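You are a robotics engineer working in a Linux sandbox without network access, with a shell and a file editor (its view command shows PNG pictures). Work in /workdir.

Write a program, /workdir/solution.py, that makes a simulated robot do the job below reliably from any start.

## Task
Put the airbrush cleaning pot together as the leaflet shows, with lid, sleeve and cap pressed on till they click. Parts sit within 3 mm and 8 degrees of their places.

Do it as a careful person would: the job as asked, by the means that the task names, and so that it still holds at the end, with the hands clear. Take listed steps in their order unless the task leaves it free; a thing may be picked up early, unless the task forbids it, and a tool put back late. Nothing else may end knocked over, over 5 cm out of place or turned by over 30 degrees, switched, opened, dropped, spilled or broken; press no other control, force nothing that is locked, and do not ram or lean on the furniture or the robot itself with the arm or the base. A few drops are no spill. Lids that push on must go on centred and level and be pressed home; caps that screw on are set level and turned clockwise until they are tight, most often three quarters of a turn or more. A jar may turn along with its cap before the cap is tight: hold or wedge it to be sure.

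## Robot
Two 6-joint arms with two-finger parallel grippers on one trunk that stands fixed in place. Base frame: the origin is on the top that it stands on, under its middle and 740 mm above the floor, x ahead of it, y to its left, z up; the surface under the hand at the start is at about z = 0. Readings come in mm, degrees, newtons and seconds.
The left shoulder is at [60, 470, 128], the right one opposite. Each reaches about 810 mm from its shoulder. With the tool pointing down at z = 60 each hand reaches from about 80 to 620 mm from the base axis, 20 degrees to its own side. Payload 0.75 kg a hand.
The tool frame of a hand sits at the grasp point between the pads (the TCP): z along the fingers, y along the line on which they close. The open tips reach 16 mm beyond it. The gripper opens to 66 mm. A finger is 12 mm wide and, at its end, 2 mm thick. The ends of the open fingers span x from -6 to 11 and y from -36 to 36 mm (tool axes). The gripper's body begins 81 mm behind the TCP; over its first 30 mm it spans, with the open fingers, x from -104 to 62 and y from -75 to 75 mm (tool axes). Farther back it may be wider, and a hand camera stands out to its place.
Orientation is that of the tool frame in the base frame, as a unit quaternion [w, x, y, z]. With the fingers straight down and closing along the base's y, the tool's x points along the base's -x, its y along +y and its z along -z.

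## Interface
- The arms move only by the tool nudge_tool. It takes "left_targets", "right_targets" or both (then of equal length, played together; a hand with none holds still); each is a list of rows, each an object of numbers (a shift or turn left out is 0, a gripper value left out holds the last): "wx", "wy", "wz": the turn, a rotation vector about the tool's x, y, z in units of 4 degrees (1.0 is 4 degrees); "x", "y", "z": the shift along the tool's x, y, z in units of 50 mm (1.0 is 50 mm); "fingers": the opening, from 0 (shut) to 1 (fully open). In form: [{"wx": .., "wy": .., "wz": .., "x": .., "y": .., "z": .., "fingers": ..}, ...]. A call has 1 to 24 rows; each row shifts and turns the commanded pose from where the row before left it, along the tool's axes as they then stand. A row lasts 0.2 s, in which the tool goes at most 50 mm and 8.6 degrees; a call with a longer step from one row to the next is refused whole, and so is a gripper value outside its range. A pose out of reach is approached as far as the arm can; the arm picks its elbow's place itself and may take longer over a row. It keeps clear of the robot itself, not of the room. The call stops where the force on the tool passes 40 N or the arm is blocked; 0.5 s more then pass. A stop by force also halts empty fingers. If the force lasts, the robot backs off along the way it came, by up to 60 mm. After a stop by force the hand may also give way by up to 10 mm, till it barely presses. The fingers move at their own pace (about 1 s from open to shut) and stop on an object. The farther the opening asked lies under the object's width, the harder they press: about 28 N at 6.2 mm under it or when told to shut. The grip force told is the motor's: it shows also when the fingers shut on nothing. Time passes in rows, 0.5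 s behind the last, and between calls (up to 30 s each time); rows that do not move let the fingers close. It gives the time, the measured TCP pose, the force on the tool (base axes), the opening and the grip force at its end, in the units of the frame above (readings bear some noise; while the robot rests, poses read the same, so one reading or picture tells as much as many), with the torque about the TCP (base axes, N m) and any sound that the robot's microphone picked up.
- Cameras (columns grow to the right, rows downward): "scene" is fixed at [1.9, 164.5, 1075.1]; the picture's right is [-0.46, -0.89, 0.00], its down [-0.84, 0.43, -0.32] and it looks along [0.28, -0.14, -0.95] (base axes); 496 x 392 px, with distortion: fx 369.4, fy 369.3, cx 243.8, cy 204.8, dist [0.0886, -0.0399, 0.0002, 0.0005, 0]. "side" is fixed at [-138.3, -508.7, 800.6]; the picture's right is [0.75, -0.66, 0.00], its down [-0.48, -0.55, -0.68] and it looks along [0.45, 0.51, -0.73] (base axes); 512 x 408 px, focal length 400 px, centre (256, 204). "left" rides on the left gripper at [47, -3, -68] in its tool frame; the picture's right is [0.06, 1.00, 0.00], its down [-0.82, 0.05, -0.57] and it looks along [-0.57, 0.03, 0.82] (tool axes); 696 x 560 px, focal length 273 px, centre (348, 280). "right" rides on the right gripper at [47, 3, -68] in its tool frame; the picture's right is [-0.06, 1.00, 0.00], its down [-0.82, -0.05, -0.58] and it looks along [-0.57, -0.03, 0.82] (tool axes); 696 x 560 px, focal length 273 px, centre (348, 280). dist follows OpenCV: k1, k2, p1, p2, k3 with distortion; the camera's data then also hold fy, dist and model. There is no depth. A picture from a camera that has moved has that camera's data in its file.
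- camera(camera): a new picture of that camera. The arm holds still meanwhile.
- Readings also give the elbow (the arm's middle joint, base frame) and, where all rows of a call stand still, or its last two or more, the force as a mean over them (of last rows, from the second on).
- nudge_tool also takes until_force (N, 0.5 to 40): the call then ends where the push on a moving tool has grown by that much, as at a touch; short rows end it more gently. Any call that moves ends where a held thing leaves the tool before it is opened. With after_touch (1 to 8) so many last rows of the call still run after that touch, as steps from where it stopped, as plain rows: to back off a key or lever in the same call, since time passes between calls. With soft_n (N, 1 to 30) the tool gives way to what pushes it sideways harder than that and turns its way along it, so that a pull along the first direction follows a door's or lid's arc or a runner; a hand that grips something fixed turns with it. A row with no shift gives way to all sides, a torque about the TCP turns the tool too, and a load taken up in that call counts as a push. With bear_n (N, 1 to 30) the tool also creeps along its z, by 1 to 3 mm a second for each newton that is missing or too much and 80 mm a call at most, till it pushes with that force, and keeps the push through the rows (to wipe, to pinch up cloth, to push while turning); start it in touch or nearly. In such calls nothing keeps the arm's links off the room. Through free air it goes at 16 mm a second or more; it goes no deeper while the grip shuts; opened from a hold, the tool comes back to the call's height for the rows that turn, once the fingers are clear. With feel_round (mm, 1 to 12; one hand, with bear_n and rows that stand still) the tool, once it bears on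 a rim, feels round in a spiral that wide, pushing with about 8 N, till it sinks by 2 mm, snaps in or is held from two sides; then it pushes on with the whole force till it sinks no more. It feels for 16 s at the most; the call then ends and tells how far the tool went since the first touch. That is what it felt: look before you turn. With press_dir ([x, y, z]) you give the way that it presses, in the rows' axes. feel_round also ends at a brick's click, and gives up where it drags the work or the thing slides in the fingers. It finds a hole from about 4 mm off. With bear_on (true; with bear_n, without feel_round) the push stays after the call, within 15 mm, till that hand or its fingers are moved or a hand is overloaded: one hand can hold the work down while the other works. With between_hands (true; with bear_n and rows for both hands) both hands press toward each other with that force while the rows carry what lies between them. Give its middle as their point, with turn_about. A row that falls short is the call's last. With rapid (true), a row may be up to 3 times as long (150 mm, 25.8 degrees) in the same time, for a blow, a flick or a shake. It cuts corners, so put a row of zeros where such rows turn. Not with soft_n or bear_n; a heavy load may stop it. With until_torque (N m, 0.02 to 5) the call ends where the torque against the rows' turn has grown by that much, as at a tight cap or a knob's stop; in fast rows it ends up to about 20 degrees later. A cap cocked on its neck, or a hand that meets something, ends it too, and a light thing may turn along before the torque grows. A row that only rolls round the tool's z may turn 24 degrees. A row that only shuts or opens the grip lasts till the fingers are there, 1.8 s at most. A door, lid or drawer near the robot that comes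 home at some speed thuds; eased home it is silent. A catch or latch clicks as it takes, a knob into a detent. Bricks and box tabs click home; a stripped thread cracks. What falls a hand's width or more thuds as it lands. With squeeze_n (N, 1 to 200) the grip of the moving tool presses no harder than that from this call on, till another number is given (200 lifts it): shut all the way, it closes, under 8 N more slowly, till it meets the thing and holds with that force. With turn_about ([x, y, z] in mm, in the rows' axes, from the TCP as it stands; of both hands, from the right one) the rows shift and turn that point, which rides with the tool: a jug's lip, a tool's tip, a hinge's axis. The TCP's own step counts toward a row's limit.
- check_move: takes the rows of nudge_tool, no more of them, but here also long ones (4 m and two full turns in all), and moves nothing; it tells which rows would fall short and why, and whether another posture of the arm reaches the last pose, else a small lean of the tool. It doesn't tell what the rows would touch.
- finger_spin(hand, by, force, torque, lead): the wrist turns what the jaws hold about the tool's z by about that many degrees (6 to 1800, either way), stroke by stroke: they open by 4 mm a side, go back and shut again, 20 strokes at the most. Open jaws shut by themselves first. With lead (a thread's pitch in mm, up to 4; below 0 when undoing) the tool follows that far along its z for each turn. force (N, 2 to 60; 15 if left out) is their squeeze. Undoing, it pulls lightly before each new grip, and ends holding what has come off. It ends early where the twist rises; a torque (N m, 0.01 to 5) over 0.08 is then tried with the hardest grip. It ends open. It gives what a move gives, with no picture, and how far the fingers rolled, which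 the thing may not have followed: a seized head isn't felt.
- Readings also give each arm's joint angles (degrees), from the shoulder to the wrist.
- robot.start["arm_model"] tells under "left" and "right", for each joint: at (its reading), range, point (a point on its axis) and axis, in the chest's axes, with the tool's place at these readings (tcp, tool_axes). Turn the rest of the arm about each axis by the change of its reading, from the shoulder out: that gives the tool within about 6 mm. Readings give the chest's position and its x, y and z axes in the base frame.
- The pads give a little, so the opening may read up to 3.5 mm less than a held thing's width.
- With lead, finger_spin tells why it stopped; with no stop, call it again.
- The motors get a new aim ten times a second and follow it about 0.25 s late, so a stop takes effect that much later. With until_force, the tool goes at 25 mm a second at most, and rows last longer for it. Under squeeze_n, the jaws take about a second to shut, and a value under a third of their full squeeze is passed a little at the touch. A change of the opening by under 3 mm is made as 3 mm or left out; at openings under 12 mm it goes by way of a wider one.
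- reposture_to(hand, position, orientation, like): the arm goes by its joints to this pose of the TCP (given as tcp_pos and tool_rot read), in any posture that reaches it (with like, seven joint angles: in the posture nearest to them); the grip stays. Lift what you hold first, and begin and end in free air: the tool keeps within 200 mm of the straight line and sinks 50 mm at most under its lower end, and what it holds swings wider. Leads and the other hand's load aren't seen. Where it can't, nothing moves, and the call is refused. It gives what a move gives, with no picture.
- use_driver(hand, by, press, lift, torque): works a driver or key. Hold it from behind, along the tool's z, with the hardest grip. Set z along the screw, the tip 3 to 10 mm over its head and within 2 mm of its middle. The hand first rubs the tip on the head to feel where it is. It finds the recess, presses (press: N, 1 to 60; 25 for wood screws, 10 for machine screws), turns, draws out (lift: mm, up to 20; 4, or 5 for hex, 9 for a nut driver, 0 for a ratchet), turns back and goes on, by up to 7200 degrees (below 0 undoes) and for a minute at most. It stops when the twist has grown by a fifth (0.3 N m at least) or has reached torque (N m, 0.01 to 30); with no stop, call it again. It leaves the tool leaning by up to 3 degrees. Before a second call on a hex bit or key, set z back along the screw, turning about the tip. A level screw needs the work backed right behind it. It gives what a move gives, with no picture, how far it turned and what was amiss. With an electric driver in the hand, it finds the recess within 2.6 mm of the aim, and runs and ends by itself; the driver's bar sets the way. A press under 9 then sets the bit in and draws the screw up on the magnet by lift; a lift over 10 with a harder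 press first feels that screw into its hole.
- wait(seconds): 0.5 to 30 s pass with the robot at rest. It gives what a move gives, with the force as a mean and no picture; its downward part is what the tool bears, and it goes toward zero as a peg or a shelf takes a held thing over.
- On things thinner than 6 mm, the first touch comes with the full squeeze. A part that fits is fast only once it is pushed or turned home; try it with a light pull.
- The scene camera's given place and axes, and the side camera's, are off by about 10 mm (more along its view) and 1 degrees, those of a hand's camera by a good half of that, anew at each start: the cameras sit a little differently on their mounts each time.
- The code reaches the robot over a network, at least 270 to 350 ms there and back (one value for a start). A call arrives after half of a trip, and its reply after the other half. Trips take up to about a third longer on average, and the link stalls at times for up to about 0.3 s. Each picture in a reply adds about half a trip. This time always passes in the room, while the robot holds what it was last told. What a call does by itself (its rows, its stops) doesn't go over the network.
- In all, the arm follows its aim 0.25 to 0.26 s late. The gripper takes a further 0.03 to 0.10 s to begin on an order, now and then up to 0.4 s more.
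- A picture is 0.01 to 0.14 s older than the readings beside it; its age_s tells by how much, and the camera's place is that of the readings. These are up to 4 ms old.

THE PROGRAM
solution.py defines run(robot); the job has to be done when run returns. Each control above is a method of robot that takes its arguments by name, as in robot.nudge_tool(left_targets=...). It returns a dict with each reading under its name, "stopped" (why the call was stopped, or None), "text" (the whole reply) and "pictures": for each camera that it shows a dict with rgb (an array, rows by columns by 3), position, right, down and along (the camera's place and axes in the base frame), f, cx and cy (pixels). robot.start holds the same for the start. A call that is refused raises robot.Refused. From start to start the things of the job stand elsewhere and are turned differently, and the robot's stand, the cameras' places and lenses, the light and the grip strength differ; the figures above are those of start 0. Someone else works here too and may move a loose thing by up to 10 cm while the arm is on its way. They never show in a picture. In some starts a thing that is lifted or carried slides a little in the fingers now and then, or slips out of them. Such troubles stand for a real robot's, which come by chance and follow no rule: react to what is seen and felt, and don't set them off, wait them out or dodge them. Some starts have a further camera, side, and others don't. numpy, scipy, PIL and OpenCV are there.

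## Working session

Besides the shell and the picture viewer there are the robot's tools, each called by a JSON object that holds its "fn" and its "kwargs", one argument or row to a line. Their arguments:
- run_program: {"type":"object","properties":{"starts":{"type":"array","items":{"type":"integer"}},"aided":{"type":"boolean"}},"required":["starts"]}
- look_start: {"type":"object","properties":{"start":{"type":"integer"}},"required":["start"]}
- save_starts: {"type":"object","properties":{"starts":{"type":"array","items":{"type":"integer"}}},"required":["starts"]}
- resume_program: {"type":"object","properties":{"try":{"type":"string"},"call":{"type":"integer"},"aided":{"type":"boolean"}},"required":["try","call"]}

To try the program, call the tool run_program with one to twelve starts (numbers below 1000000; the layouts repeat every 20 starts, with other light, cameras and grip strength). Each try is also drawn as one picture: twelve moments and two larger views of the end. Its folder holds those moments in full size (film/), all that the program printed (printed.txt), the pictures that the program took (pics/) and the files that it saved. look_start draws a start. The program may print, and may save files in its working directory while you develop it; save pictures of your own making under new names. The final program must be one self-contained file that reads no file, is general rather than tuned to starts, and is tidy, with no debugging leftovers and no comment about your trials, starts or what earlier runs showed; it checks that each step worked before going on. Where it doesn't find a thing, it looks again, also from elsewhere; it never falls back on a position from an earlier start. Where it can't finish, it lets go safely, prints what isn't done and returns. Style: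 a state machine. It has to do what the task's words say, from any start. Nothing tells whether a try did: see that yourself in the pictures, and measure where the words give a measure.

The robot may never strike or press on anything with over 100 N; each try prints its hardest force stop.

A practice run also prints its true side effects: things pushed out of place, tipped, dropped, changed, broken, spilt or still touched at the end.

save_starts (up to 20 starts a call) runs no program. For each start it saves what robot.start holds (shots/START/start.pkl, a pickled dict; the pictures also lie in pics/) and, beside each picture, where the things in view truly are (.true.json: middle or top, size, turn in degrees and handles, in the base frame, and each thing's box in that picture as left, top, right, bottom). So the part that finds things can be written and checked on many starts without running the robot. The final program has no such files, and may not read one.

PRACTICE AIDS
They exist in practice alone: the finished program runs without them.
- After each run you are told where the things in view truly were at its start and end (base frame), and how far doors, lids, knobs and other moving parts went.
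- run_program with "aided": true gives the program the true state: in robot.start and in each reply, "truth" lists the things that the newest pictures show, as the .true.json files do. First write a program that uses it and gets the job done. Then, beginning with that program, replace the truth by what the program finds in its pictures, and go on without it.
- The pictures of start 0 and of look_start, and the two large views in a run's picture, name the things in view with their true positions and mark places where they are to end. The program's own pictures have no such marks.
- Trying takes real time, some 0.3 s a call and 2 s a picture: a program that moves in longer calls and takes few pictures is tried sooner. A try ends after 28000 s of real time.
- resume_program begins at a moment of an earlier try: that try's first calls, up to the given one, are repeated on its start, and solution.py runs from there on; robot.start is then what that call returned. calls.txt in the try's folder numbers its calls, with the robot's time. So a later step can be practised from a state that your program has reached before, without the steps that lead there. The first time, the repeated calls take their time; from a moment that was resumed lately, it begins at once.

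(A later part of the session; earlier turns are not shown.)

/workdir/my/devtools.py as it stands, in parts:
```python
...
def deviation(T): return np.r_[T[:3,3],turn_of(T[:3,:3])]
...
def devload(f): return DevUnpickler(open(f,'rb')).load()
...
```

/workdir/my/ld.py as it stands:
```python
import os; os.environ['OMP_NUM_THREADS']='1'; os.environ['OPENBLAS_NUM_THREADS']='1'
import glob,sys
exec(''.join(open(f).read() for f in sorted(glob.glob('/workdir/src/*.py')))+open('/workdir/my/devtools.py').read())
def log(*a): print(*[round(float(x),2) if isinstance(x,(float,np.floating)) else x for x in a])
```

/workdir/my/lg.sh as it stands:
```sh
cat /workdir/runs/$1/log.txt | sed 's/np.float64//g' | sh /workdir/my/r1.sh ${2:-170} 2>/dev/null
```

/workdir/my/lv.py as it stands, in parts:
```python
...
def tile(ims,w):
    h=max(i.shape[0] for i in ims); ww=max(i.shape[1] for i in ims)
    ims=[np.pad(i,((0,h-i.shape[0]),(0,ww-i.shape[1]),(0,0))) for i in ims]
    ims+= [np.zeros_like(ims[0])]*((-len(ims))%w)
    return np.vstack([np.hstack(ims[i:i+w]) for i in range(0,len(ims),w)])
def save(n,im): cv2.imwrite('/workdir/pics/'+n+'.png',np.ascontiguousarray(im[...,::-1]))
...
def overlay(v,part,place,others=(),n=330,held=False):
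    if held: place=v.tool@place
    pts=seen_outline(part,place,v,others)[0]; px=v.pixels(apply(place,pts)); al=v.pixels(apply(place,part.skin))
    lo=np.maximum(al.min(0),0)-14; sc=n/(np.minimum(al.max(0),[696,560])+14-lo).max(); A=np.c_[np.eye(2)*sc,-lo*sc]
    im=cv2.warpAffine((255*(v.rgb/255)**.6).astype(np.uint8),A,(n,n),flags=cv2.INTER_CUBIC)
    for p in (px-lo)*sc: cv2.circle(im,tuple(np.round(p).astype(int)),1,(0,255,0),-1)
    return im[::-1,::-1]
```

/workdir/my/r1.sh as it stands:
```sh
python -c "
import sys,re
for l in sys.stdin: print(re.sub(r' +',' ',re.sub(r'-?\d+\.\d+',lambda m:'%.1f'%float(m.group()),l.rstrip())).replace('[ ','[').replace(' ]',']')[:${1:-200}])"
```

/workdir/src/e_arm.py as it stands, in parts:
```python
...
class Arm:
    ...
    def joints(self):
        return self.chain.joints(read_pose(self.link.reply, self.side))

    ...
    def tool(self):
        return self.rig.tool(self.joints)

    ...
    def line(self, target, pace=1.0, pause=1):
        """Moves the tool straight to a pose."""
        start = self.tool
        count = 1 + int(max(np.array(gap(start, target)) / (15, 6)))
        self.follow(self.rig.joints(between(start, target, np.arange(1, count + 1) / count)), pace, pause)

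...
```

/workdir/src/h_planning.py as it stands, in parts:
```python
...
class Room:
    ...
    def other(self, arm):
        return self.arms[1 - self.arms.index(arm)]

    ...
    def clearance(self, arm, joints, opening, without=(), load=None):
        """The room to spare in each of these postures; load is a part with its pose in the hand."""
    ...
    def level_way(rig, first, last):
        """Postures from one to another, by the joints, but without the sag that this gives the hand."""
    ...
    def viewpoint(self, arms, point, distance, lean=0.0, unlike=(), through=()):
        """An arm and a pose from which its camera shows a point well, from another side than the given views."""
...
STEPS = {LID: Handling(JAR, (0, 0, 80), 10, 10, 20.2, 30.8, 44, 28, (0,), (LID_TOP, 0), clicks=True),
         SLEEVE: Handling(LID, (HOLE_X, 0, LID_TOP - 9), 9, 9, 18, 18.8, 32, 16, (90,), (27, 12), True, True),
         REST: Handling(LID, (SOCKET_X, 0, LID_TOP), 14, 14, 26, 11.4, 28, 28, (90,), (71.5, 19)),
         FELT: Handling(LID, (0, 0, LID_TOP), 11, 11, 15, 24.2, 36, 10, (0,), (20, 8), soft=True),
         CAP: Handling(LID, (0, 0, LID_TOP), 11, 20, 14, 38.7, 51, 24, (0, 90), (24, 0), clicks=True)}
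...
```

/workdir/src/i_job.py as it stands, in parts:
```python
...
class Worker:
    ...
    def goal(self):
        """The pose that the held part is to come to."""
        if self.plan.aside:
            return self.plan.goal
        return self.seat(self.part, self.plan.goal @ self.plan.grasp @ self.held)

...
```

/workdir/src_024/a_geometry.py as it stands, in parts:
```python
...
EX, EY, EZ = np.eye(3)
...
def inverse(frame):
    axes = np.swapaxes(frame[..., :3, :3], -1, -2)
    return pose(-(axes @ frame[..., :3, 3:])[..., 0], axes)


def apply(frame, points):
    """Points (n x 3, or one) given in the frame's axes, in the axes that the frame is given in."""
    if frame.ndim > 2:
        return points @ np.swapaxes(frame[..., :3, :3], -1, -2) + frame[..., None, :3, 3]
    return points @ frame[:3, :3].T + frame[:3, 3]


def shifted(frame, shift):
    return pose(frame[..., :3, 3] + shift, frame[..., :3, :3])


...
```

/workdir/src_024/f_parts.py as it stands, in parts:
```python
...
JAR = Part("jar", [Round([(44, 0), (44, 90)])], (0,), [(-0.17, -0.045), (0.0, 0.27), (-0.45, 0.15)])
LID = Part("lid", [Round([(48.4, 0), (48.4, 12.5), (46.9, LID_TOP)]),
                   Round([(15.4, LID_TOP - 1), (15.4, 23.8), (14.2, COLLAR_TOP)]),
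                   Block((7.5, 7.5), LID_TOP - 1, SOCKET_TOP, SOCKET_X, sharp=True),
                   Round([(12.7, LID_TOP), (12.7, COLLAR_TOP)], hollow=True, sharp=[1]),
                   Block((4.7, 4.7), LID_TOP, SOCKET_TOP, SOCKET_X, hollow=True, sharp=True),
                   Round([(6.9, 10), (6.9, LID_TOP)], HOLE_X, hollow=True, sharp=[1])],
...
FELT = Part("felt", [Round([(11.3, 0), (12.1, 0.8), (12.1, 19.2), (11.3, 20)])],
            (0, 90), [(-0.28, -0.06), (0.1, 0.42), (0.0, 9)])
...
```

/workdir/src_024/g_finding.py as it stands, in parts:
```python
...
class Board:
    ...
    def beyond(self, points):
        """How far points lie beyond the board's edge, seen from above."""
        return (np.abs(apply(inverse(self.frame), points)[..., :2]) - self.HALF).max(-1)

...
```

View /workdir/pics/g1.png

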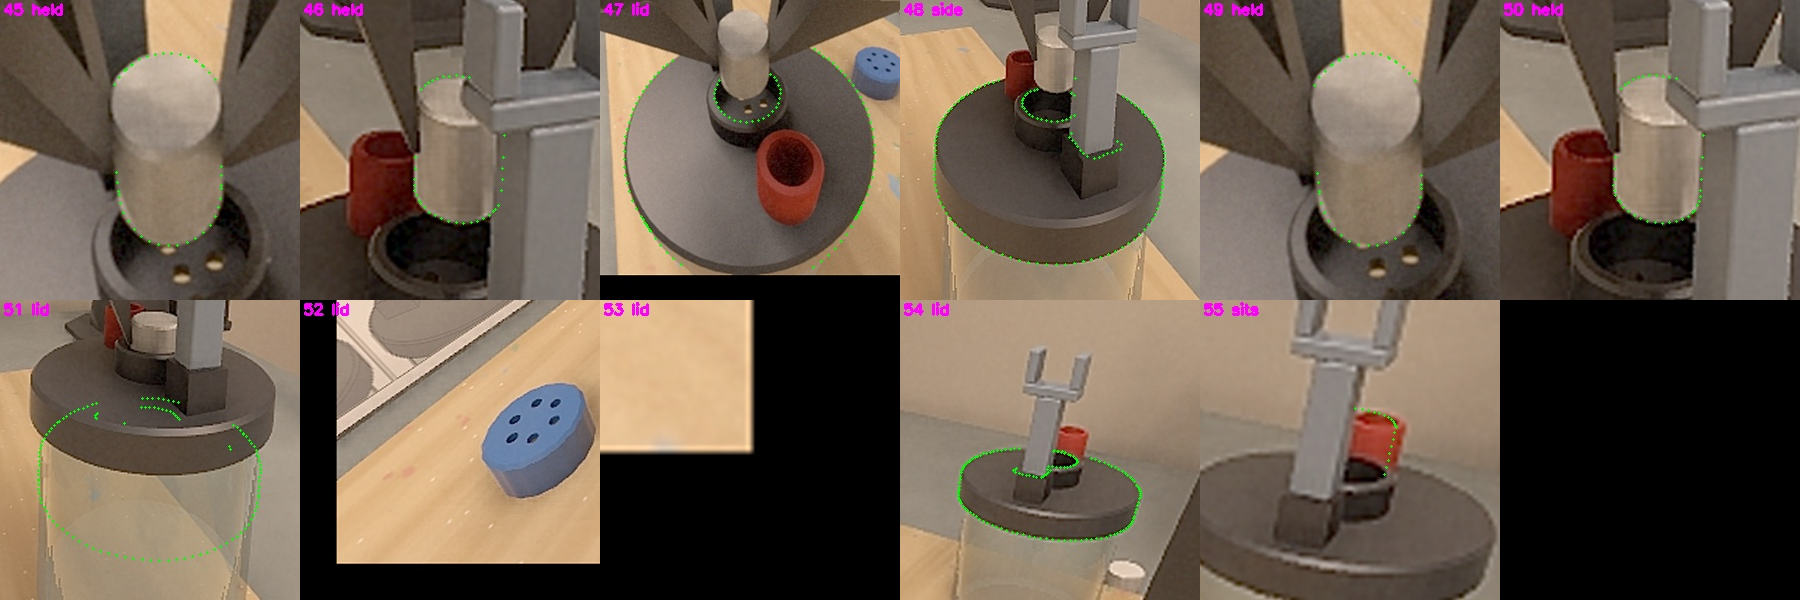

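```bash
cd /workdir && cat > my/q1.py <<'E'
exec(open('my/lv.py').read())
for k in (373,378,383,388,390,391,417):
    job,name=devload('runs/026_start1/k%d.pkl'%k); r=job.link.reply
    print(k,name,r['time'],r['right_grip_width'],r['right_grip_force'],r['right_wrist_force'],job.arms[1].tool[:3,3])
job,name=devload('runs/026_start1/k373.pkl')
print(deviation(inverse(job.room.places[LID])@job.arms[1].tool), (inverse(job.room.places[LID])@job.arms[1].tool)[:3,:3].round(2))
print(deviation(inverse(job.room.places[LID])@job.plan.goal@job.plan.grasp), job.room.clearance(job.arms[1],job.arms[1].joints[None],36,(FELT,job.arms[0])))
d=devload('runs/026_start1/v051.pkl'); ims=[d['views'][0].rgb[::-1,::-1]]
d=devload('runs/026_start1/v049.pkl'); ims.append(d['views'][0].rgb[::-1,::-1])
import glob
F=sorted(glob.glob('runs/026_start1/pics/*_right.png')); print(F[-14:])
ims+=[cv2.imread(f)[::-1,::-1,::-1] for f in F if 430<int(f.split('/')[-1][:3])<450]
save('g1',tile(ims[:6],3))
E
python my/q1.py
```

```text
373 release 568.8 16.4 8.8 [-0.4, -2.1, 5.0] [287.83  39.84 131.56]
378 recover 578.8 19.2 0.1 [-1.9, 0.0, -9.8] [285.07  31.5  172.07]
383 find 592.3 19.6 0.0 [-3.6, -7.9, -5.9] [285.49  30.44 211.62]
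388 check 606.2 20.2 0.1 [2.8, 5.2, -4.8] [259.5  -68.4  175.86]
390 recover 613.0 20.4 0.1 [2.1, 4.3, -6.7] [260.43 -68.71 176.53]
391 find 615.7 20.6 0.1 [1.5, 2.7, -5.8] [259.59 -69.07 176.76]
417 check 689.4 65.9 0.0 [-8.4, -6.3, -2.9] [ 462.18 -151.49  212.  ]
[   1.95   -0.68   39.81 -170.11   36.01   29.9 ] [[ 0.86 -0.4  -0.31]
 [-0.38 -0.91  0.13]
 [-0.34  0.01 -0.94]]
[   1.24   -0.47   39.9  -169.72   35.59   29.59] [1.36]
['runs/026_start1/pics/338_right.png', 'runs/026_start1/pics/340_right.png', 'runs/026_start1/pics/346_right.png', 'runs/026_start1/pics/379_right.png', 'runs/026_start1/pics/429_right.png', 'runs/026_start1/pics/440_right.png', 'runs/026_start1/pics/443_right.png', 'runs/026_start1/pics/449_right.png', 'runs/026_start1/pics/454_right.png', 'runs/026_start1/pics/458_right.png', 'runs/026_start1/pics/463_right.png', 'runs/026_start1/pics/465_right.png', 'runs/026_start1/pics/468_right.png', 'runs/026_start1/pics/475_right.png']
```

View /workdir/pics/g1.png

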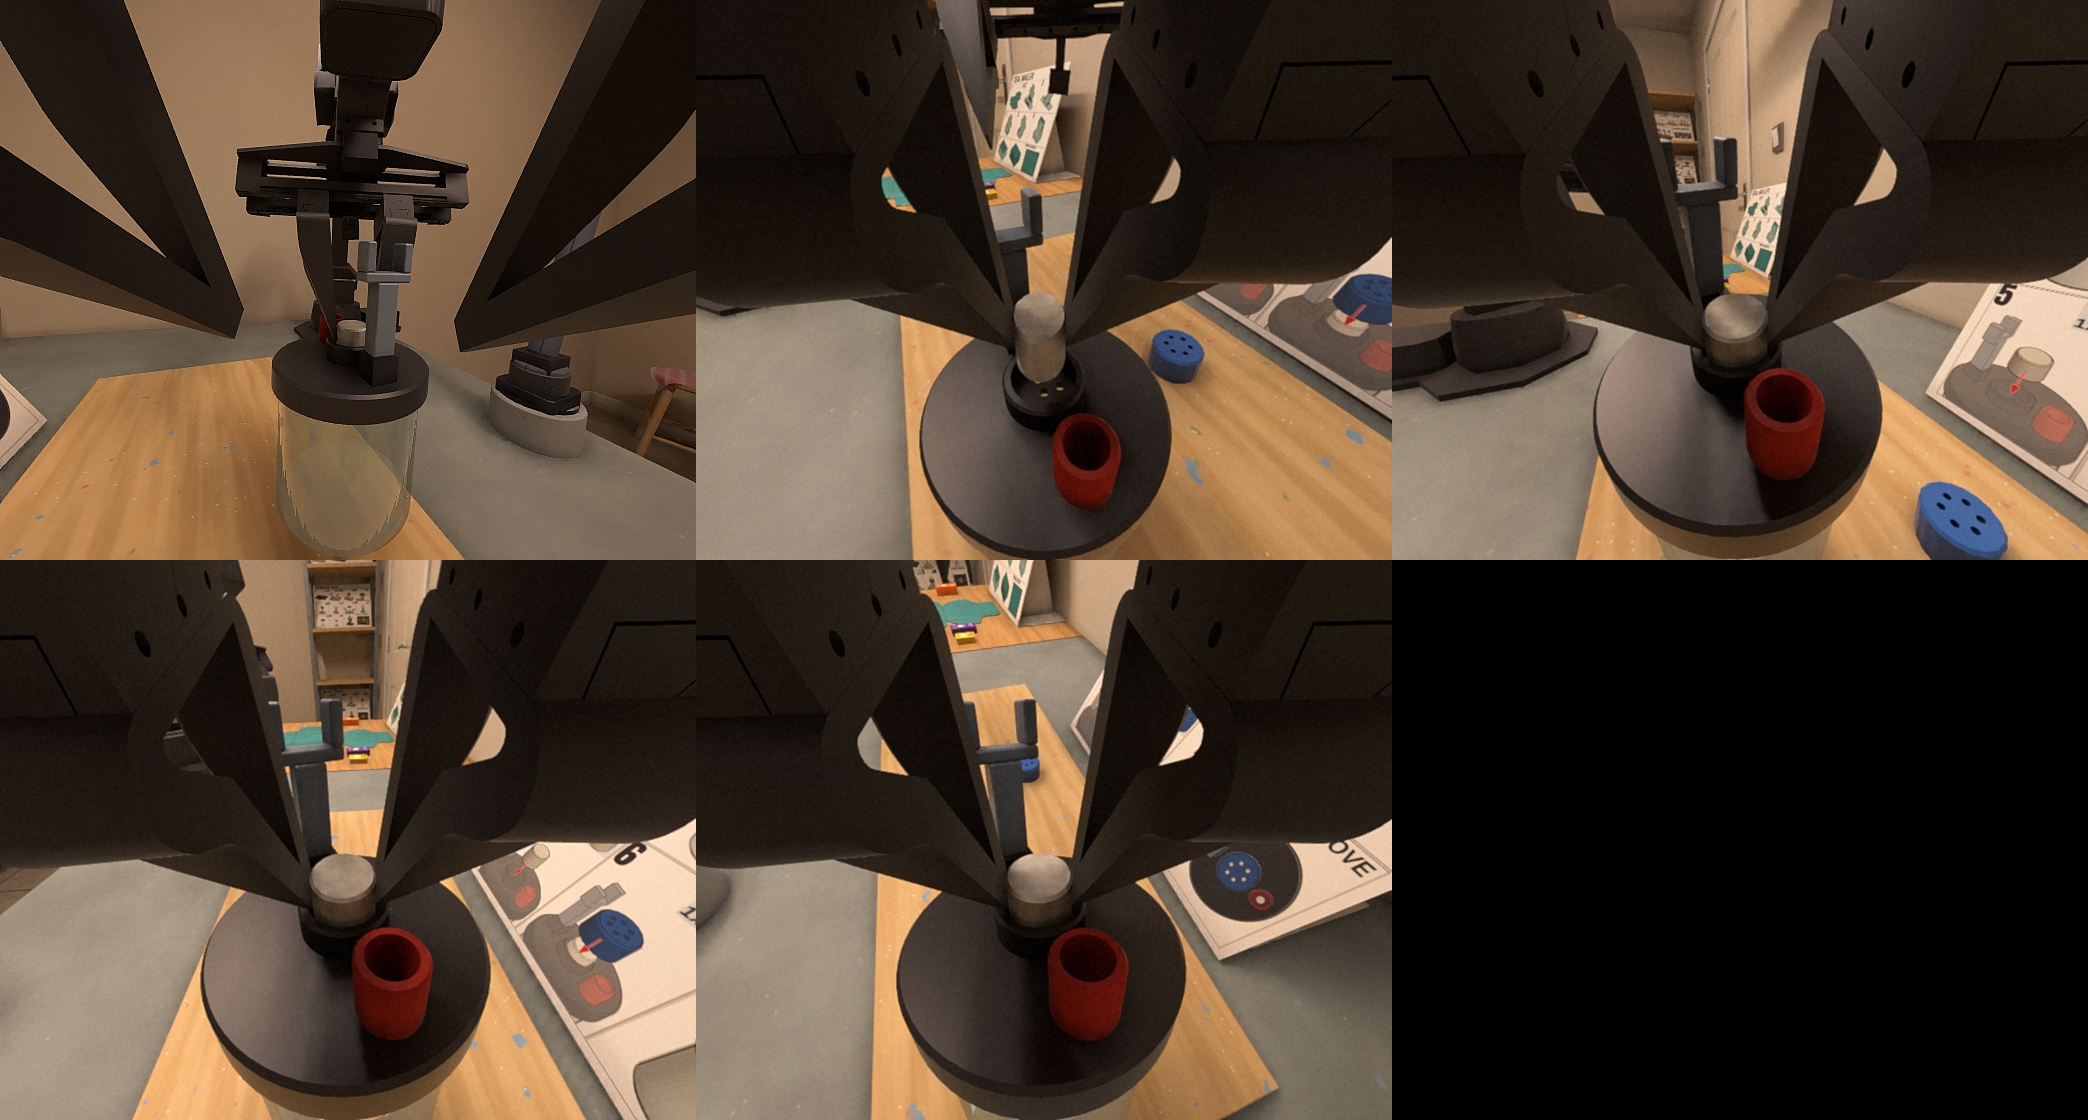

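```bash
cd /workdir; for s in 3 2 0; do echo START $s; sh my/lg.sh 026_start$s 170 | grep -E "peck|pushed|lowered|TROUBLE|plan|sits|touch|pressed|snap|watch|grip|^press"; done
```

```text
START 3
plan lid left 3.1 False lean 20 bend 80 q4 13 q5 74 q6 -131 | lean 20 bend 54 q4 -23 q5 75 q6 70 |
grip [-0.2 0.3 1.0] 31.1 26.1 [2.5 -8.2 -0.8]
watch lean 40 bend 92 q4 -1 q5 40 q6 3 | 235.6
peck (0, 0) 15 [-1.6 -0.7 13.2] [-0.5 -0.9 9.3] [-0.1 -0.7 8.2] end [1.0 -0.2 0.6 -0.1 -0.1 0.1] [9.7 -10.5 8.6]
 7 sits lid [(0.9), (0.9), (0.6)] [1.7 0.3 0.1 -0.3 0.5 0.1]
press left lean 8 bend 50 q4 -5 q5 77 q6 9 |
touch [0.3 -0.3 0.6] [8.9 -12.3 11.1]
 call 104 {} None ['heard: snap']
pressed [-0.2 0.3 -0.2] [-1.9 3.1 0.]
 9 sits lid [(1.0), (1.0), (1.0)] [0.8 -0.2 -0.9 0.1 -0.0 -0.0]
plan sleeve right 5.4 False lean 42 bend140 q4 -62 q5 48 q6 -41 | lean 48 bend 88 q4 56 q5 39 q6 -81 |
grip [-0.1 1.1 0.4] 13.6 13.7 [-1.4 -3.7 3.3]
watch lean 30 bend 70 q4 -16 q5 59 q6 24 | 201.5
peck (0, 0) 20 [-0.3 -1.2 9.8] [-0.3 -1.0 8.8] [-0.1 -0.7 8.4] end [1.3 -1.4 6.3 -0.1 -0.3 0.2] [0.7 -1.4 3.3]
pushed [0.6 -0.8 4.6 -0.2 0.0 0.5] [2.9 3.2 -0.2]
lowered [0.9 -0.8 1.7 -0.2 -0.5 0.7] [-2.4 -3.1 5.6]
 19 sits sleeve [(1.0), (1.0), (1.0)] [0.1 -0.1 1.0 -0.3 -0.1 -0.]
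press right lean 8 bend 48 q4 2 q5 79 q6 -13 |
touch [-0.2 0.3 1.8] [5.9 9.6 11.]
 call 195 {} None ['heard: snap']
pressed [0.0 0.4 0.6] [8.5 15.6 8.7]
 22 sits sleeve [(1.0), (1.0), (1.0)] [-0.3 -0.1 0.5 -0.5 0.9 -0.]
plan rest left 6.2 False lean 42 bend136 q4 46 q5 57 q6 38 | lean 48 bend 94 q4 -59 q5 39 q6 80 |
grip [-0.1 0.9 -0.1] 10.8 22.6 [0.9 7.8 5.9]
watch lean 30 bend 62 q4 9 q5 61 q6 -17 | 196.4
peck (0, 0) 21 [-0.6 -0.1 14.8] [-0.7 0.1 14.1] [-0.7 0.5 13.3] end [0.3 -0.5 13.2 0.1 -0.3 -0.2] [-3.7 5.3 6.4]
pushed [-1.5 -0.8 6.7 -0.0 0.6 0.4] [-3.1 4.2 -2.4]
lowered [-0.9 -0.9 3.8 0.3 0.2 0.3] [0.9 0.3 4.5]
pushed [-1.6 -0.8 1.7 -0.1 0.8 0.8] [-1. 3.1 -0.9]
lowered [-1.0 -0.7 1.1 -0.0 0.3 0.9] [5.1 -3. 8.6]
 32 sits rest [(1.0), (1.0), (1.0)] [-0.2 -0.5 0.4 -0.0 0.0 0.3]
plan felt left 1.3 False lean 10 bend114 q4 -4 q5 40 q6 -1 | lean 10 bend 51 q4 -9 q5 77 q6 29 |
grip [-0.8 -0.3 -0.6] 17.5 6.9 [3.2 -1.8 -0.3]
watch lean 50 bend101 q4 38 q5 36 q6 -49 | 245.5
peck (0, 0) 14 [-0.9 0.2 11.6] [-0.9 0.2 11.4] [-0.7 -0.0 11.2] end [0.9 0.0 10.9 -0.0 -0.2 -0.1] [6.8 -10.9 4.8]
peck (0, 0) 31 [-0.5 -1.0 12.5] [-0.8 -0.3 11.3] [-0.6 -0.6 11.2] end [-0.0 0.1 7.1 0.0 -0.3 -0.1] [3.3 -4.7 2.6]
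pushed [-1.4 -2.2 3.2 -0.3 0.1 -0.1] [1.4 -0.6 -0.8]
lowered [-0.8 -2.2 0.3 -0.3 -0.1 -0.1] [9.5 -12. 8.3]
 46 sits felt [(1.0), (1.0), (1.0)] [-0.2 -0.6 0.1 0.4 -0.1 -0.]
plan cap right 1.1 False lean 20 bend108 q4 19 q5 35 q6 -47 | lean 20 bend 59 q4 2 q5 60 q6 -3 |
grip [-0.3 -0.4 -0.3] 37.8 19.8 [-0.5 -0.2 4.7]
watch lean 50 bend107 q4 31 q5 34 q6 -48 | 250.7
peck (0, 0) 32 [-0.1 0.5 11.7] [-0.1 0.5 11.4] [-0.2 0.6 11.3] end [-0.4 0.0 8.0 -0.2 -0.1 -0.1] [-2.8 -5.1 0.2]
pushed [0.3 -0.3 8.0 -0.1 -0.1 -0.1] [-8.1 -13.4 -5.6]
peck (0, 0) 18 [0.5 0.8 14.7] [0.5 0.8 10.4] [-0.5 -0.4 7.3] end [0.4 -0.2 1.8 -0.1 -0.4 0.1] [8.7 14.9 2.6]
 60 sits cap [(1.0), (1.0), (1.0)] [-0.2 0.0 1.8 -0.4 0.1 -0.]
press right lean 15 bend 47 q4 1 q5 72 q6 -3 |
touch [0.1 1.1 2.0] [10.3 15.2 12.1]
 call 456 {} None ['heard: snap']
pressed [-0.9 -0.7 1.5] [-2.1 -1.1 -0.9]
 63 sits cap [(1.0), (1.0), (1.0)] [-0.3 0.1 0.7 0.1 -0.4 -0.]
START 2
plan lid left 1.8 False lean 10 bend114 q4 -0 q5 43 q6 -14 | lean 10 bend 56 q4 -4 q5 74 q6 6 |
grip [0.8 0.4 0.7] 31.0 25.2 [0.7 0. -0.2]
watch lean 50 bend105 q4 41 q5 34 q6 -55 | 224.3
peck (0, 0) 22 [1.4 -1.2 11.6] [1.1 -0.2 9.9] [0.8 -0.2 7.5] end [-0.2 -0.2 4.3 -0.1 -0.2 0.1] [-0.1 -0.6 -0.6]
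pushed [-0.2 0.4 3.1 0.1 0.3 -0.0] [-8.4 14.3 -5.4]
 7 sits lid [(1.0), (1.0), (1.0)] [-0.6 -0.1 1.2 -0.1 0.4 -0.1]
press left lean 8 bend 53 q4 -4 q5 77 q6 7 |
touch [0.8 0.3 0.6] [8.6 -11.9 11.]
 call 112 {} None ['heard: snap']
pressed [0.4 0.6 -0.5] [-6.8 12.3 -2.7]
 9 sits lid [(0.9), (0.9), (0.9)] [0.3 0.8 -1.3 -0.1 -0.0 -0.1]
plan sleeve right 5.3 False lean 42 bend 57 q4 -9 q5 108 q6 -11 | lean 48 bend 91 q4 57 q5 38 q6 -82 |
grip [0.1 -0.1 1.2] 13.9 14.8 [1.2 2.5 0.]
watch lean 30 bend 67 q4 -25 q5 66 q6 50 | 195.8
peck (0, 0) 35 [-0.4 0.1 9.9] [-0.5 0.1 9.0] [-0.6 0.2 8.0] end [0.3 -0.2 1.3 -0.4 -0.2 0.0] [-0.8 -1.5 6.6]
 19 sits sleeve [(1.0), (1.0), (1.0)] [-0.1 -0.0 1.4 -0.4 0.1 -0.]
press right lean 8 bend 51 q4 3 q5 80 q6 -22 |
touch [0.1 0.1 0.9] [0.5 2.2 8.3]
 call 199 {} None ['heard: snap']
pressed [0.1 0.9 1.3] [-7.7 -11.9 -4.3]
 22 sits sleeve [(1.0), (1.0), (1.0)] [-0.2 -0.0 0.3 -0.5 0.6 -0.]
plan rest left 6.3 False lean 42 bend132 q4 47 q5 58 q6 46 | lean 48 bend 95 q4 -60 q5 42 q6 88 |
grip [0.3 -0.6 0.5] 11.0 22.6 [-0.8 7.4 2.3]
watch lean 30 bend 63 q4 9 q5 63 q6 -20 | 184.7
peck (0, 0) 21 [-1.0 -0.2 15.3] [-0.3 -0.1 14.4] [-0.1 -0.8 14.5] end [0.2 0.5 12.8 -0.1 -0.4 -0.1] [3.6 -1.6 7.9]
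pushed [-0.1 0.3 11.4 0.2 -0.3 -0.4] [-0.3 0.3 -1.]
peck (0, 0) 17 [-1.1 0.5 14.6] [-1.4 0.1 14.4] [-1.6 -0.3 13.6] end [0.7 -1.2 13.6 -0.2 -0.2 0.1] [-7.1 4.7 6.]
pushed [-1.0 -0.5 6.9 0.4 0.0 -0.8] [6.5 -6.3 2.]
lowered [-0.7 0.1 0.7 0.6 -0.2 -0.7] [6.2 -3. 8.5]
 36 sits rest [(1.0), (1.0), (1.0)] [0.0 0. 0.3 0.0 0.1 -1.1]
plan felt right 1.4 False lean 20 bend 95 q4 -2 q5 36 q6 3 | lean 20 bend 61 q4 -0 q5 62 q6 -0 |
grip [0.0 -0.0 0.8] 20.2 4.9 [3.3 4.5 -1.2]
watch lean 50 bend107 q4 -45 q5 40 q6 62 | 245.0
peck (0, 0) 23 [0.3 1.7 13.0] [-0.1 0.9 11.] [-0.1 0.6 10.] end [0.3 -0.8 7.0 0.0 -0.3 -0.0] [-3.3 -4. -2.2]
pushed [-1.6 -0.3 1.2 0.2 -0.0 0.0] [4.8 8.2 1.8]
lowered [-1.2 -0.1 0.3 0.3 -0.6 -0.0] [-1.7 -3.7 0.5]
 46 sits felt [(0.6), (0.6), (0.3)] [-0.1 0.2 0.6 -0.0 -0.2 -0.]
plan cap left 1.0 False lean 10 bend 89 q4 -16 q5 57 q6 80 | lean 10 bend 54 q4 -9 q5 76 q6 32 |
grip [1.0 -0.3 -0.3] 37.8 19.9 [6.7 -8.4 0.1]
watch lean 50 bend103 q4 37 q5 38 q6 -51 | 234.2
peck (0, 0) 29 [-0.1 -0.8 32.0] [-0.1 -0.9 32.2] end [-0.1 -0.2 14.7 0.2 -0.2 0.0] [-6.3 9.8 -3.4]
peck (0, 0) 42 [-0.1 -0.7 11.9] [-0.3 -0.3 11.1] [0.4 0.7 8.7] end [-0.3 0.2 1.6 0.3 -0.0 -0.1] [-1.3 2.1 2.7]
 60 sits cap [(1.0), (1.0), (1.0)] [-0.1 -0.1 1.2 -0.3 1.0 -0.]
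press left lean 8 bend 48 q4 -8 q5 82 q6 31 |
touch [0.6 0.1 1.9] [5.4 -8.2 10.2]
 call 493 {} None ['heard: snap']
pressed [0.5 0.8 1.1] [-1.9 2.7 -1.2]
 63 sits cap [(1.0), (1.0), (1.0)] [-0.2 -0.1 0.7 0.6 0.2 -0.]
START 0
plan lid left 1.9 False lean 10 bend111 q4 -6 q5 43 q6 26 | lean 10 bend 54 q4 2 q5 73 q6 -11 |
grip [0.7 0.9 0.2] 30.4 28.3 [2.1 -3.2 0.2]
watch lean 50 bend108 q4 50 q5 48 q6 -81 | 229.8
peck (0, 0) 14 [0.8 -1.9 11.8] [0.3 -0.7 8.6] [0.2 -0.1 7.3] end [0.1 -0.5 -0.2 -0.1 0.0 0.0] [7. -17.6 5.3]
 7 sits lid [(1.0), (1.0), (0.5)] [-0.0 -0.2 -0.8 -0.3 -0.1 -0.1]
press right lean 8 bend 62 q4 3 q5 73 q6 -36 |
touch [0.3 -0.3 0.6] [0.7 0.5 4.5]
 call 100 {} None ['heard: snap']
pressed [0.1 -0.7 -0.4] [2.2 4.2 3.]
 9 sits lid [(1.0), (1.0), (0.4)] [0.5 -0.4 -1.3 -0.0 -0.1 0.1]
plan sleeve right 5.0 False lean 42 bend109 q4 -2 q5 84 q6 -3 | lean 48 bend 86 q4 52 q5 65 q6 -108 |
grip [-0.6 -0.3 -0.5] 14.8 14.8 [5. 6. 0.4]
watch lean 30 bend 72 q4 5 q5 56 q6 -11 | 195.2
peck (0, 0) 17 [-0.3 -0.4 11.6] [-0.2 -0.8 9.0] [-0.0 -1.0 8.9] end [0.3 -0.5 7.3 -0.2 -0.2 -0.0] [1.7 2.6 4.9]
pushed [-2.2 1.1 1.6 0.6 1.0 -0.1] [-1.1 -0.7 -0.5]
lowered [-1.7 0.3 1.1 0.5 0.8 -0.2] [4.7 3.8 8.4]
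 19 sits sleeve [(1.0), (1.0), (1.0)] [-0.1 -0.3 1.0 -0.1 0.0 0.]
press right lean 0 bend 63 q4 -2 q5 81 q6 -55 |
touch [0.5 0.8 1.2] [5.2 11.1 14.8]
 call 185 {} None ['heard: snap']
pressed [-0.2 -0.2 2.1] [-5.4 -9.8 -4.3]
 22 sits sleeve [(1.0), (1.0), (1.0)] [-0.2 0.0 0.4 0.2 0.6 -0.]
plan rest left 6.3 False lean 42 bend130 q4 54 q5 54 q6 43 | lean 48 bend 96 q4 -54 q5 33 q6 76 |
grip [0.1 0.8 -0.1] 10.9 27.9 [1.5 -6.4 0.8]
watch lean 30 bend 75 q4 16 q5 62 q6 -42 | 190.6
peck (0, 0) 25 [-0.3 1.0 15.3] [-0.2 0.8 13.4] [0.1 0.9 13.1] end [0.9 1.5 13.7 0.0 -0.4 0.3] [2.7 -0.3 8.8]
pushed [-2.6 -0.5 2.5 -0.9 1.1 0.3] [-0.1 -1. -0.9]
lowered [-2.0 -0.6 1.2 -0.7 0.6 0.1] [0.6 3. 6.7]
 32 sits rest [(1.0), (1.0), (0.7)] [-0.2 0.2 0.8 0.3 0.6 -1.9]
plan felt right 1.1 False lean 10 bend 89 q4 4 q5 49 q6 -33 | lean 10 bend 66 q4 2 q5 70 q6 -24 |
grip [0.0 1.0 0.3] 20.1 5.9 [-5.1 -7.1 1.]
watch lean 50 bend 87 q4 -51 q5 65 q6 85 | 244.1
peck (0, 0) 18 [0.1 -0.7 11.6] [0.6 0.4 9.1] [0.7 0.4 9.0] end [-0.1 0.2 2.3 -0.3 -0.3 0.1] [1.7 2.5 0.1]
 42 sits felt [(0.5), (0.6), (0.3)] [0.1 -0.0 0.5 0.1 -0.1 -0.]
plan cap right 0.7 False lean 0 bend 65 q4 -2 q5 68 q6 -57 | lean 0 bend 54 q4 -2 q5 84 q6 -25 |
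grip [0.8 0.3 -0.0] 37.7 22.2 [3.2 12.4 -0.2]
watch lean 40 bend 91 q4 8 q5 54 q6 -13 | 303.2
peck (0, 0) 47 [0.5 0.2 12.4] [-0.9 0.8 11.3] [-1.0 0.6 11.1] end [-0.6 -0.6 2.8 -0.1 0.1 -0.0] [-2.6 -5.1 1.3]
 52 sits cap [(1.0), (1.0), (1.0)] [-0.1 0.1 1.9 -0.6 0.2 -0.]
press right lean 8 bend 60 q4 1 q5 76 q6 -27 |
touch [-0.3 -0. 1.7] [2.8 6.2 12.2]
 call 403 {} None ['heard: snap']
pressed [-0.6 -0.4 0.7] [6.9 13.5 6.]
 55 sits cap [(1.0), (1.0), (0.6)] [-0.3 0.1 0.8 0.2 -0.2 -0.]
```

```bash
cd /workdir && cat > my/q2.py <<'E'
exec(open('my/lv.py').read())
import glob
ims=[]
import matplotlib; matplotlib.use('Agg'); import matplotlib.pyplot as plt
E
python -c "import matplotlib; print(matplotlib.__version__)"; cat > my/q3.py <<'E'
exec(open('my/lv.py').read())
job,name=devload('runs/026_start1/k50.pkl'); room=job.room; arm=job.plan.arm; step=STEPS[job.part]
mouth = apply(job.goal(), EZ * (step.entry + 4))
w,tool=room.viewpoint([room.other(arm)], mouth,190,25,unlike=[arm],through=(LID,JAR))
print(w.tool[:3,3],tool[:3,3],arm.tool[:3,3],w.joints,w.rig.joints(tool))
rig,start,target=w.rig,w.tool,tool
for level in [0] + [max(start[2, 3], target[2, 3]) + rise for rise in (-40, 0, 25, 50, 80, 120)]:
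    up, down = (rig.joints(shifted(end, np.linspace(0, max(level - end[2, 3], 0), 9)[:, None] * EZ)) for end in (start, target))
    across = room.level_way(rig, up[-1], down[-1])
    print(level,*[room.clearance(w, leg, 66).round() for leg in (across, down)])
E
python my/q3.py
```

```text
[ 245.22 -414.94  280.98] [207.84 -44.59 215.95] [290.67  37.28 164.26] [ 15.67 -30.29 108.34   0.45 100.64  -4.05] [ 83.3   -5.29 112.61 -47.71  38.36  65.1 ]
0 [230. 226. 223. 220. 218. 215. 212. 210. 208. 206. 204. 202. 197. 192. 186. 181. 175. 169. 163. 157. 151. 145. 139. 132. 126. 119. 112. 106.  99.  92.  86.  79.  72.  66.  59.  53.  47.  41.  35.
  30.  25.  21.  18.  13.   9.   4.   1.  -2.  -5.  -6.  -7.  -6.  -5.  -3.   1.   4.   3.] [3. 3. 3. 3. 3. 3. 3. 3. 3.]
240.97812920484392 [230. 227. 224. 221. 219. 216. 214. 212. 210. 208. 207. 203. 198. 192. 187. 181. 176. 170. 164. 158. 152. 146. 140. 134. 127. 121. 115. 108. 102.  95.  89.  83.  76.  70.  64.  58.  52.  47.  42.
  37.  33.  27.  21.  16.  10.   5.   0.  -4.  -7. -10. -12. -13. -13. -11.  -7.  -5.  -7.] [ 3.  2.  0. -1. -2. -3. -5. -6. -7.]
280.9781292048439 [230. 227. 224. 222. 220. 217. 215. 214. 212. 211. 205. 200. 194. 189. 183. 177. 171. 165. 159. 153. 146. 140. 134. 128. 121. 115. 108. 102.  96.  90.  84.  78.  72.  67.  61.  54.  47.  40.  33.
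  26.  19.  13.   6.  -0.  -6. -10. -14. -15. -16. -14. -11.  -9. -11.] [  3.  -0.  -4.  -6.  -9. -10. -11. -11. -11.]
305.9781292048439 [235. 232. 229. 227. 224. 222. 220. 219. 217. 216. 212. 207. 201. 196. 190. 184. 178. 172. 166. 160. 154. 148. 142. 136. 130. 124. 118. 112. 106. 101.  95.  89.  82.  74.  67.  59.  52.  45.  38.
  30.  23.  16.   9.   3.  -2.  -6.  -9. -11. -11.  -9.  -7.  -4.  -6.] [  3.  -2.  -6.  -9. -11. -11. -11.  -9.  -6.]
330.9781292048439 [240. 237. 234. 232. 229. 227. 225. 224. 222. 221. 220. 215. 210. 204. 199. 193. 188. 182. 176. 170. 165. 159. 153. 147. 142. 136. 130. 124. 117. 110. 103.  96.  88.  81.  74.  67.  59.  51.  44.
  36.  29.  23.  17.  11.   7.   3.   1.  -1.  -1.   1.   3.   6.   3.] [  3.  -3.  -8. -10. -11. -10.  -7.  -3.   3.]
360.9781292048439 [246. 243. 240. 238. 235. 233. 231. 230. 228. 227. 226. 225. 223. 218. 212. 207. 201. 196. 191. 185. 180. 174. 168. 161. 155. 148. 141. 134. 127. 120. 113. 106.  98.  91.  83.  76.  69.  61.  55.
  48.  42.  36.  31.  27.  23.  20.  18.  17.  17.  18.  21.  23.  18.] [  3.  -4.  -9. -11. -10.  -6.   1.  10.  18.]
400.9781292048439 [254. 251. 248. 246. 243. 241. 239. 238. 236. 235. 234. 233. 232. 232. 231. 226. 220. 214. 208. 202. 195. 189. 183. 176. 169. 163. 156. 149. 142. 135. 128. 121. 114. 107. 101.  94.  88.  82.  76.
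  71.  66.  61.  57.  53.  50.  48.  46.  43.  42.  42.  36.  27.  18.] [  3.  -6. -11. -11.  -6.   4.  17.  18.  18.]Traceback (most recent call last):
  File "<string>", line 1, in <module>
    import matplotlib; print(matplotlib.__version__)
    ^^^^^^^^^^^^^^^^^
ModuleNotFoundError: No module named 'matplotlib'
```

```bash
cd /workdir && cat > my/tr.py <<'E'
"""tr.py RUN... : draws the lowering traces"""
exec(open('my/lv.py').read())
import glob
ims=[]
for run in sys.argv[1:]:
  for f in sorted(glob.glob('runs/%s/t*.pkl'%run),key=lambda f:int(f.split('/t')[-1][:-4])):
    d=devload(f); T=np.array(d['trace']); im=np.full((260,300,3),255,np.uint8)
    X=lambda i:int(5+i*6); Z=lambda z:int(250-z*7.5); L=lambda v:int(60-v*15)
    cv2.line(im,(0,Z(d['rim'])),(300,Z(d['rim'])),(180,180,180)); cv2.line(im,(0,Z(0)),(300,Z(0)),(180,180,180))
    for v in (-.5,.5): cv2.line(im,(0,L(v)),(300,L(v)),(220,220,180))
    for i in range(len(T)-1):
        cv2.line(im,(X(i),Z(T[i,2])),(X(i+1),Z(T[i+1,2])),(0,0,0)); cv2.circle(im,(X(i+1),Z(T[i+1,2])),2,(0,0,0) if T[i+1,3]>.5 else (255,0,255),-1)
        for k,c in ((0,(255,0,0)),(1,(0,150,0))): cv2.line(im,(X(i),L(T[i,k])),(X(i+1),L(T[i+1,k])),c)
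    cv2.putText(im,f[5:-4],(100,12),0,.45,(0,0,255)); im[:,-1]=0; im[-1]=0; ims.append(im)
save('g1',tile(ims,6))
E
python my/tr.py 026_start2 026_start3
```

```text
(no output)
```

View /workdir/pics/g1.png

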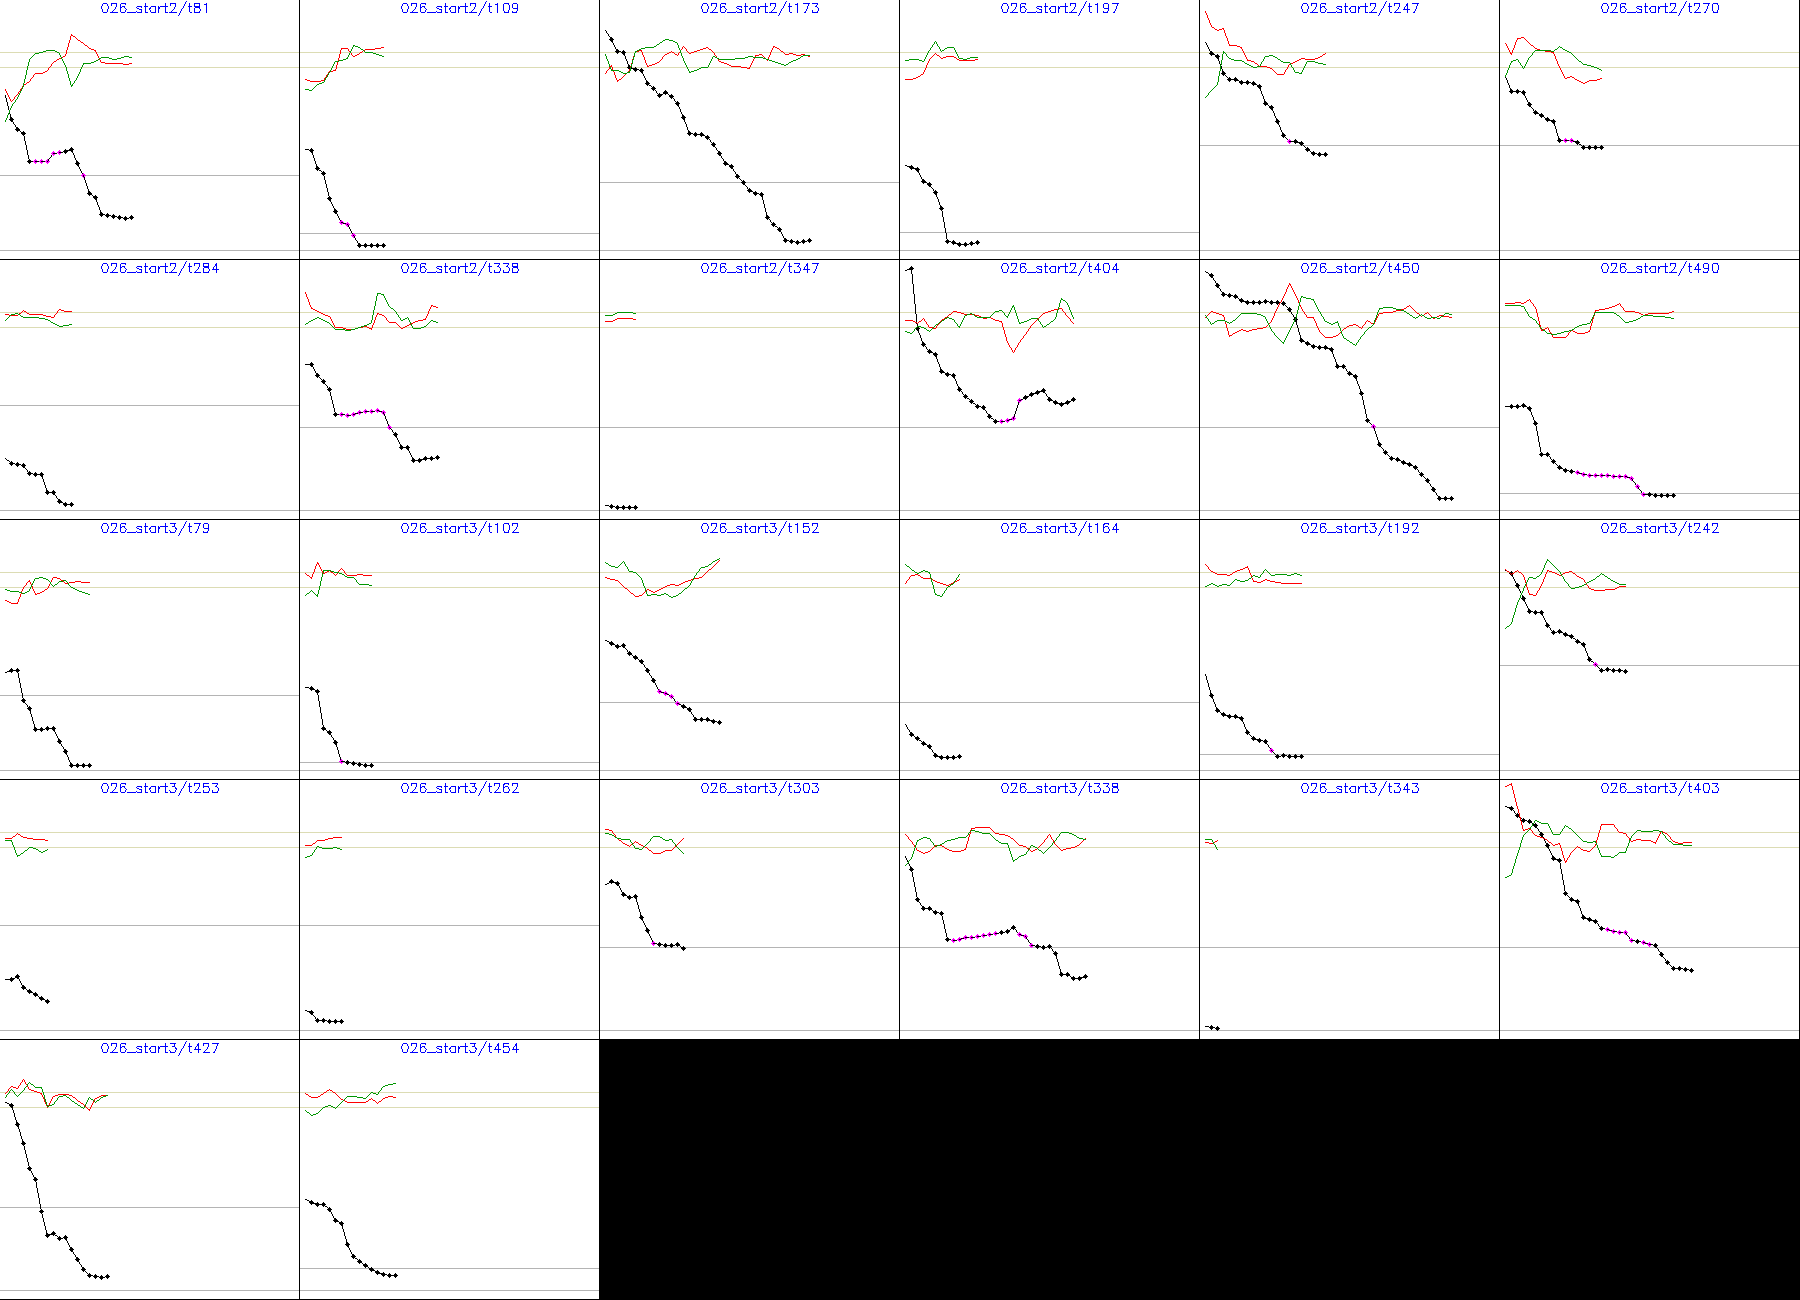

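```bash
cd /workdir && cat > my/q1.py <<'E'
exec(open('my/lv.py').read())
ims=[]
for r,n in (('026_start2',46),('026_start0',42),('026_start3',46),('026_start3',60),('026_start3',63),('026_start0',55)):
    d=devload('runs/%s/v%03d.pkl'%(r,n)); ims.append(overlay(d['views'][0],d['part'],d['place'],d['others'],500,d['held']))
save('g1',tile(ims,3))
job,name=devload('runs/026_start1/k433.pkl'); room=job.room
for p,T in room.places.items(): print(p.name,deviation(T))
print(room.board.beyond(room.places[FELT][:3,3]), room.board.frame)
E
python my/q1.py; grep -n search runs/026_start1/log.txt | tail -12
```

```text
jar [ 331.1  -246.11   11.91   -0.04    0.08   -1.45]
cap [422.75  76.29  11.97   0.    -0.02   0.01]
lid [ 331.48 -246.72   91.91   -0.09    0.03  -92.32]
sleeve [ 330.22 -278.19   96.93    0.07    0.08  129.49]
rest [ 332.8  -214.74  105.89   -0.09    0.03  -92.32]
felt [ 565.53 -121.72   12.15  -42.03   82.7    42.03]
64.0265899351815 [[  1.   -0.    0.  356.5]
 [  0.    1.    0.   18. ]
 [  0.    0.    1.   12. ]
 [  0.    0.    0.    1. ]]
161:     search lid [308.17 220.94  92.  ] [329.43 186.22  91.61] 91 1 0.58 0.49
168:     search lid [ 366.5 -239.5   92. ] [ 331.5  -246.52   92.37] -148 1 0.86 0.99
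169:     search lid [ 366.5 -239.5   92. ] [ 331.5  -246.81   92.41] -140 1 0.84 0.99
170:     search lid [ 366.5 -239.5   92. ] [ 331.51 -246.53   92.41] -145 1 0.86 0.99
176:     search lid [ 313.99 -241.55   92.  ] [ 331.54 -246.43   92.23] -92 1 0.78 0.74
177:     search lid [ 313.99 -241.55   92.  ] [ 331.56 -246.44   92.28] 94 1 0.72 0.71
178:     search lid [ 313.99 -241.55   92.  ] [ 331.6  -246.46   92.3 ] 100 1 0.73 0.72
186:     search felt [531.52 -54.21   0.  ] [542.16 -21.88  12.39] -105 0 0.54 0.75
187:     search felt [531.52 -54.21   0.  ] [536.89 -41.17  12.39] 75 0 0.54 0.75
188:     search felt [531.52 -54.21   0.  ] [538.22 -40.81  12.4 ] 82 0 0.54 0.76
189:     search felt [ 556.5 -109.5    0. ] [ 565.53 -121.72   12.15] 54 0 0.56 0.66
190:     search felt [ 556.5 -109.5    0. ] [ 577.32 -105.57   12.15] -126 0 0.56 0.66
```

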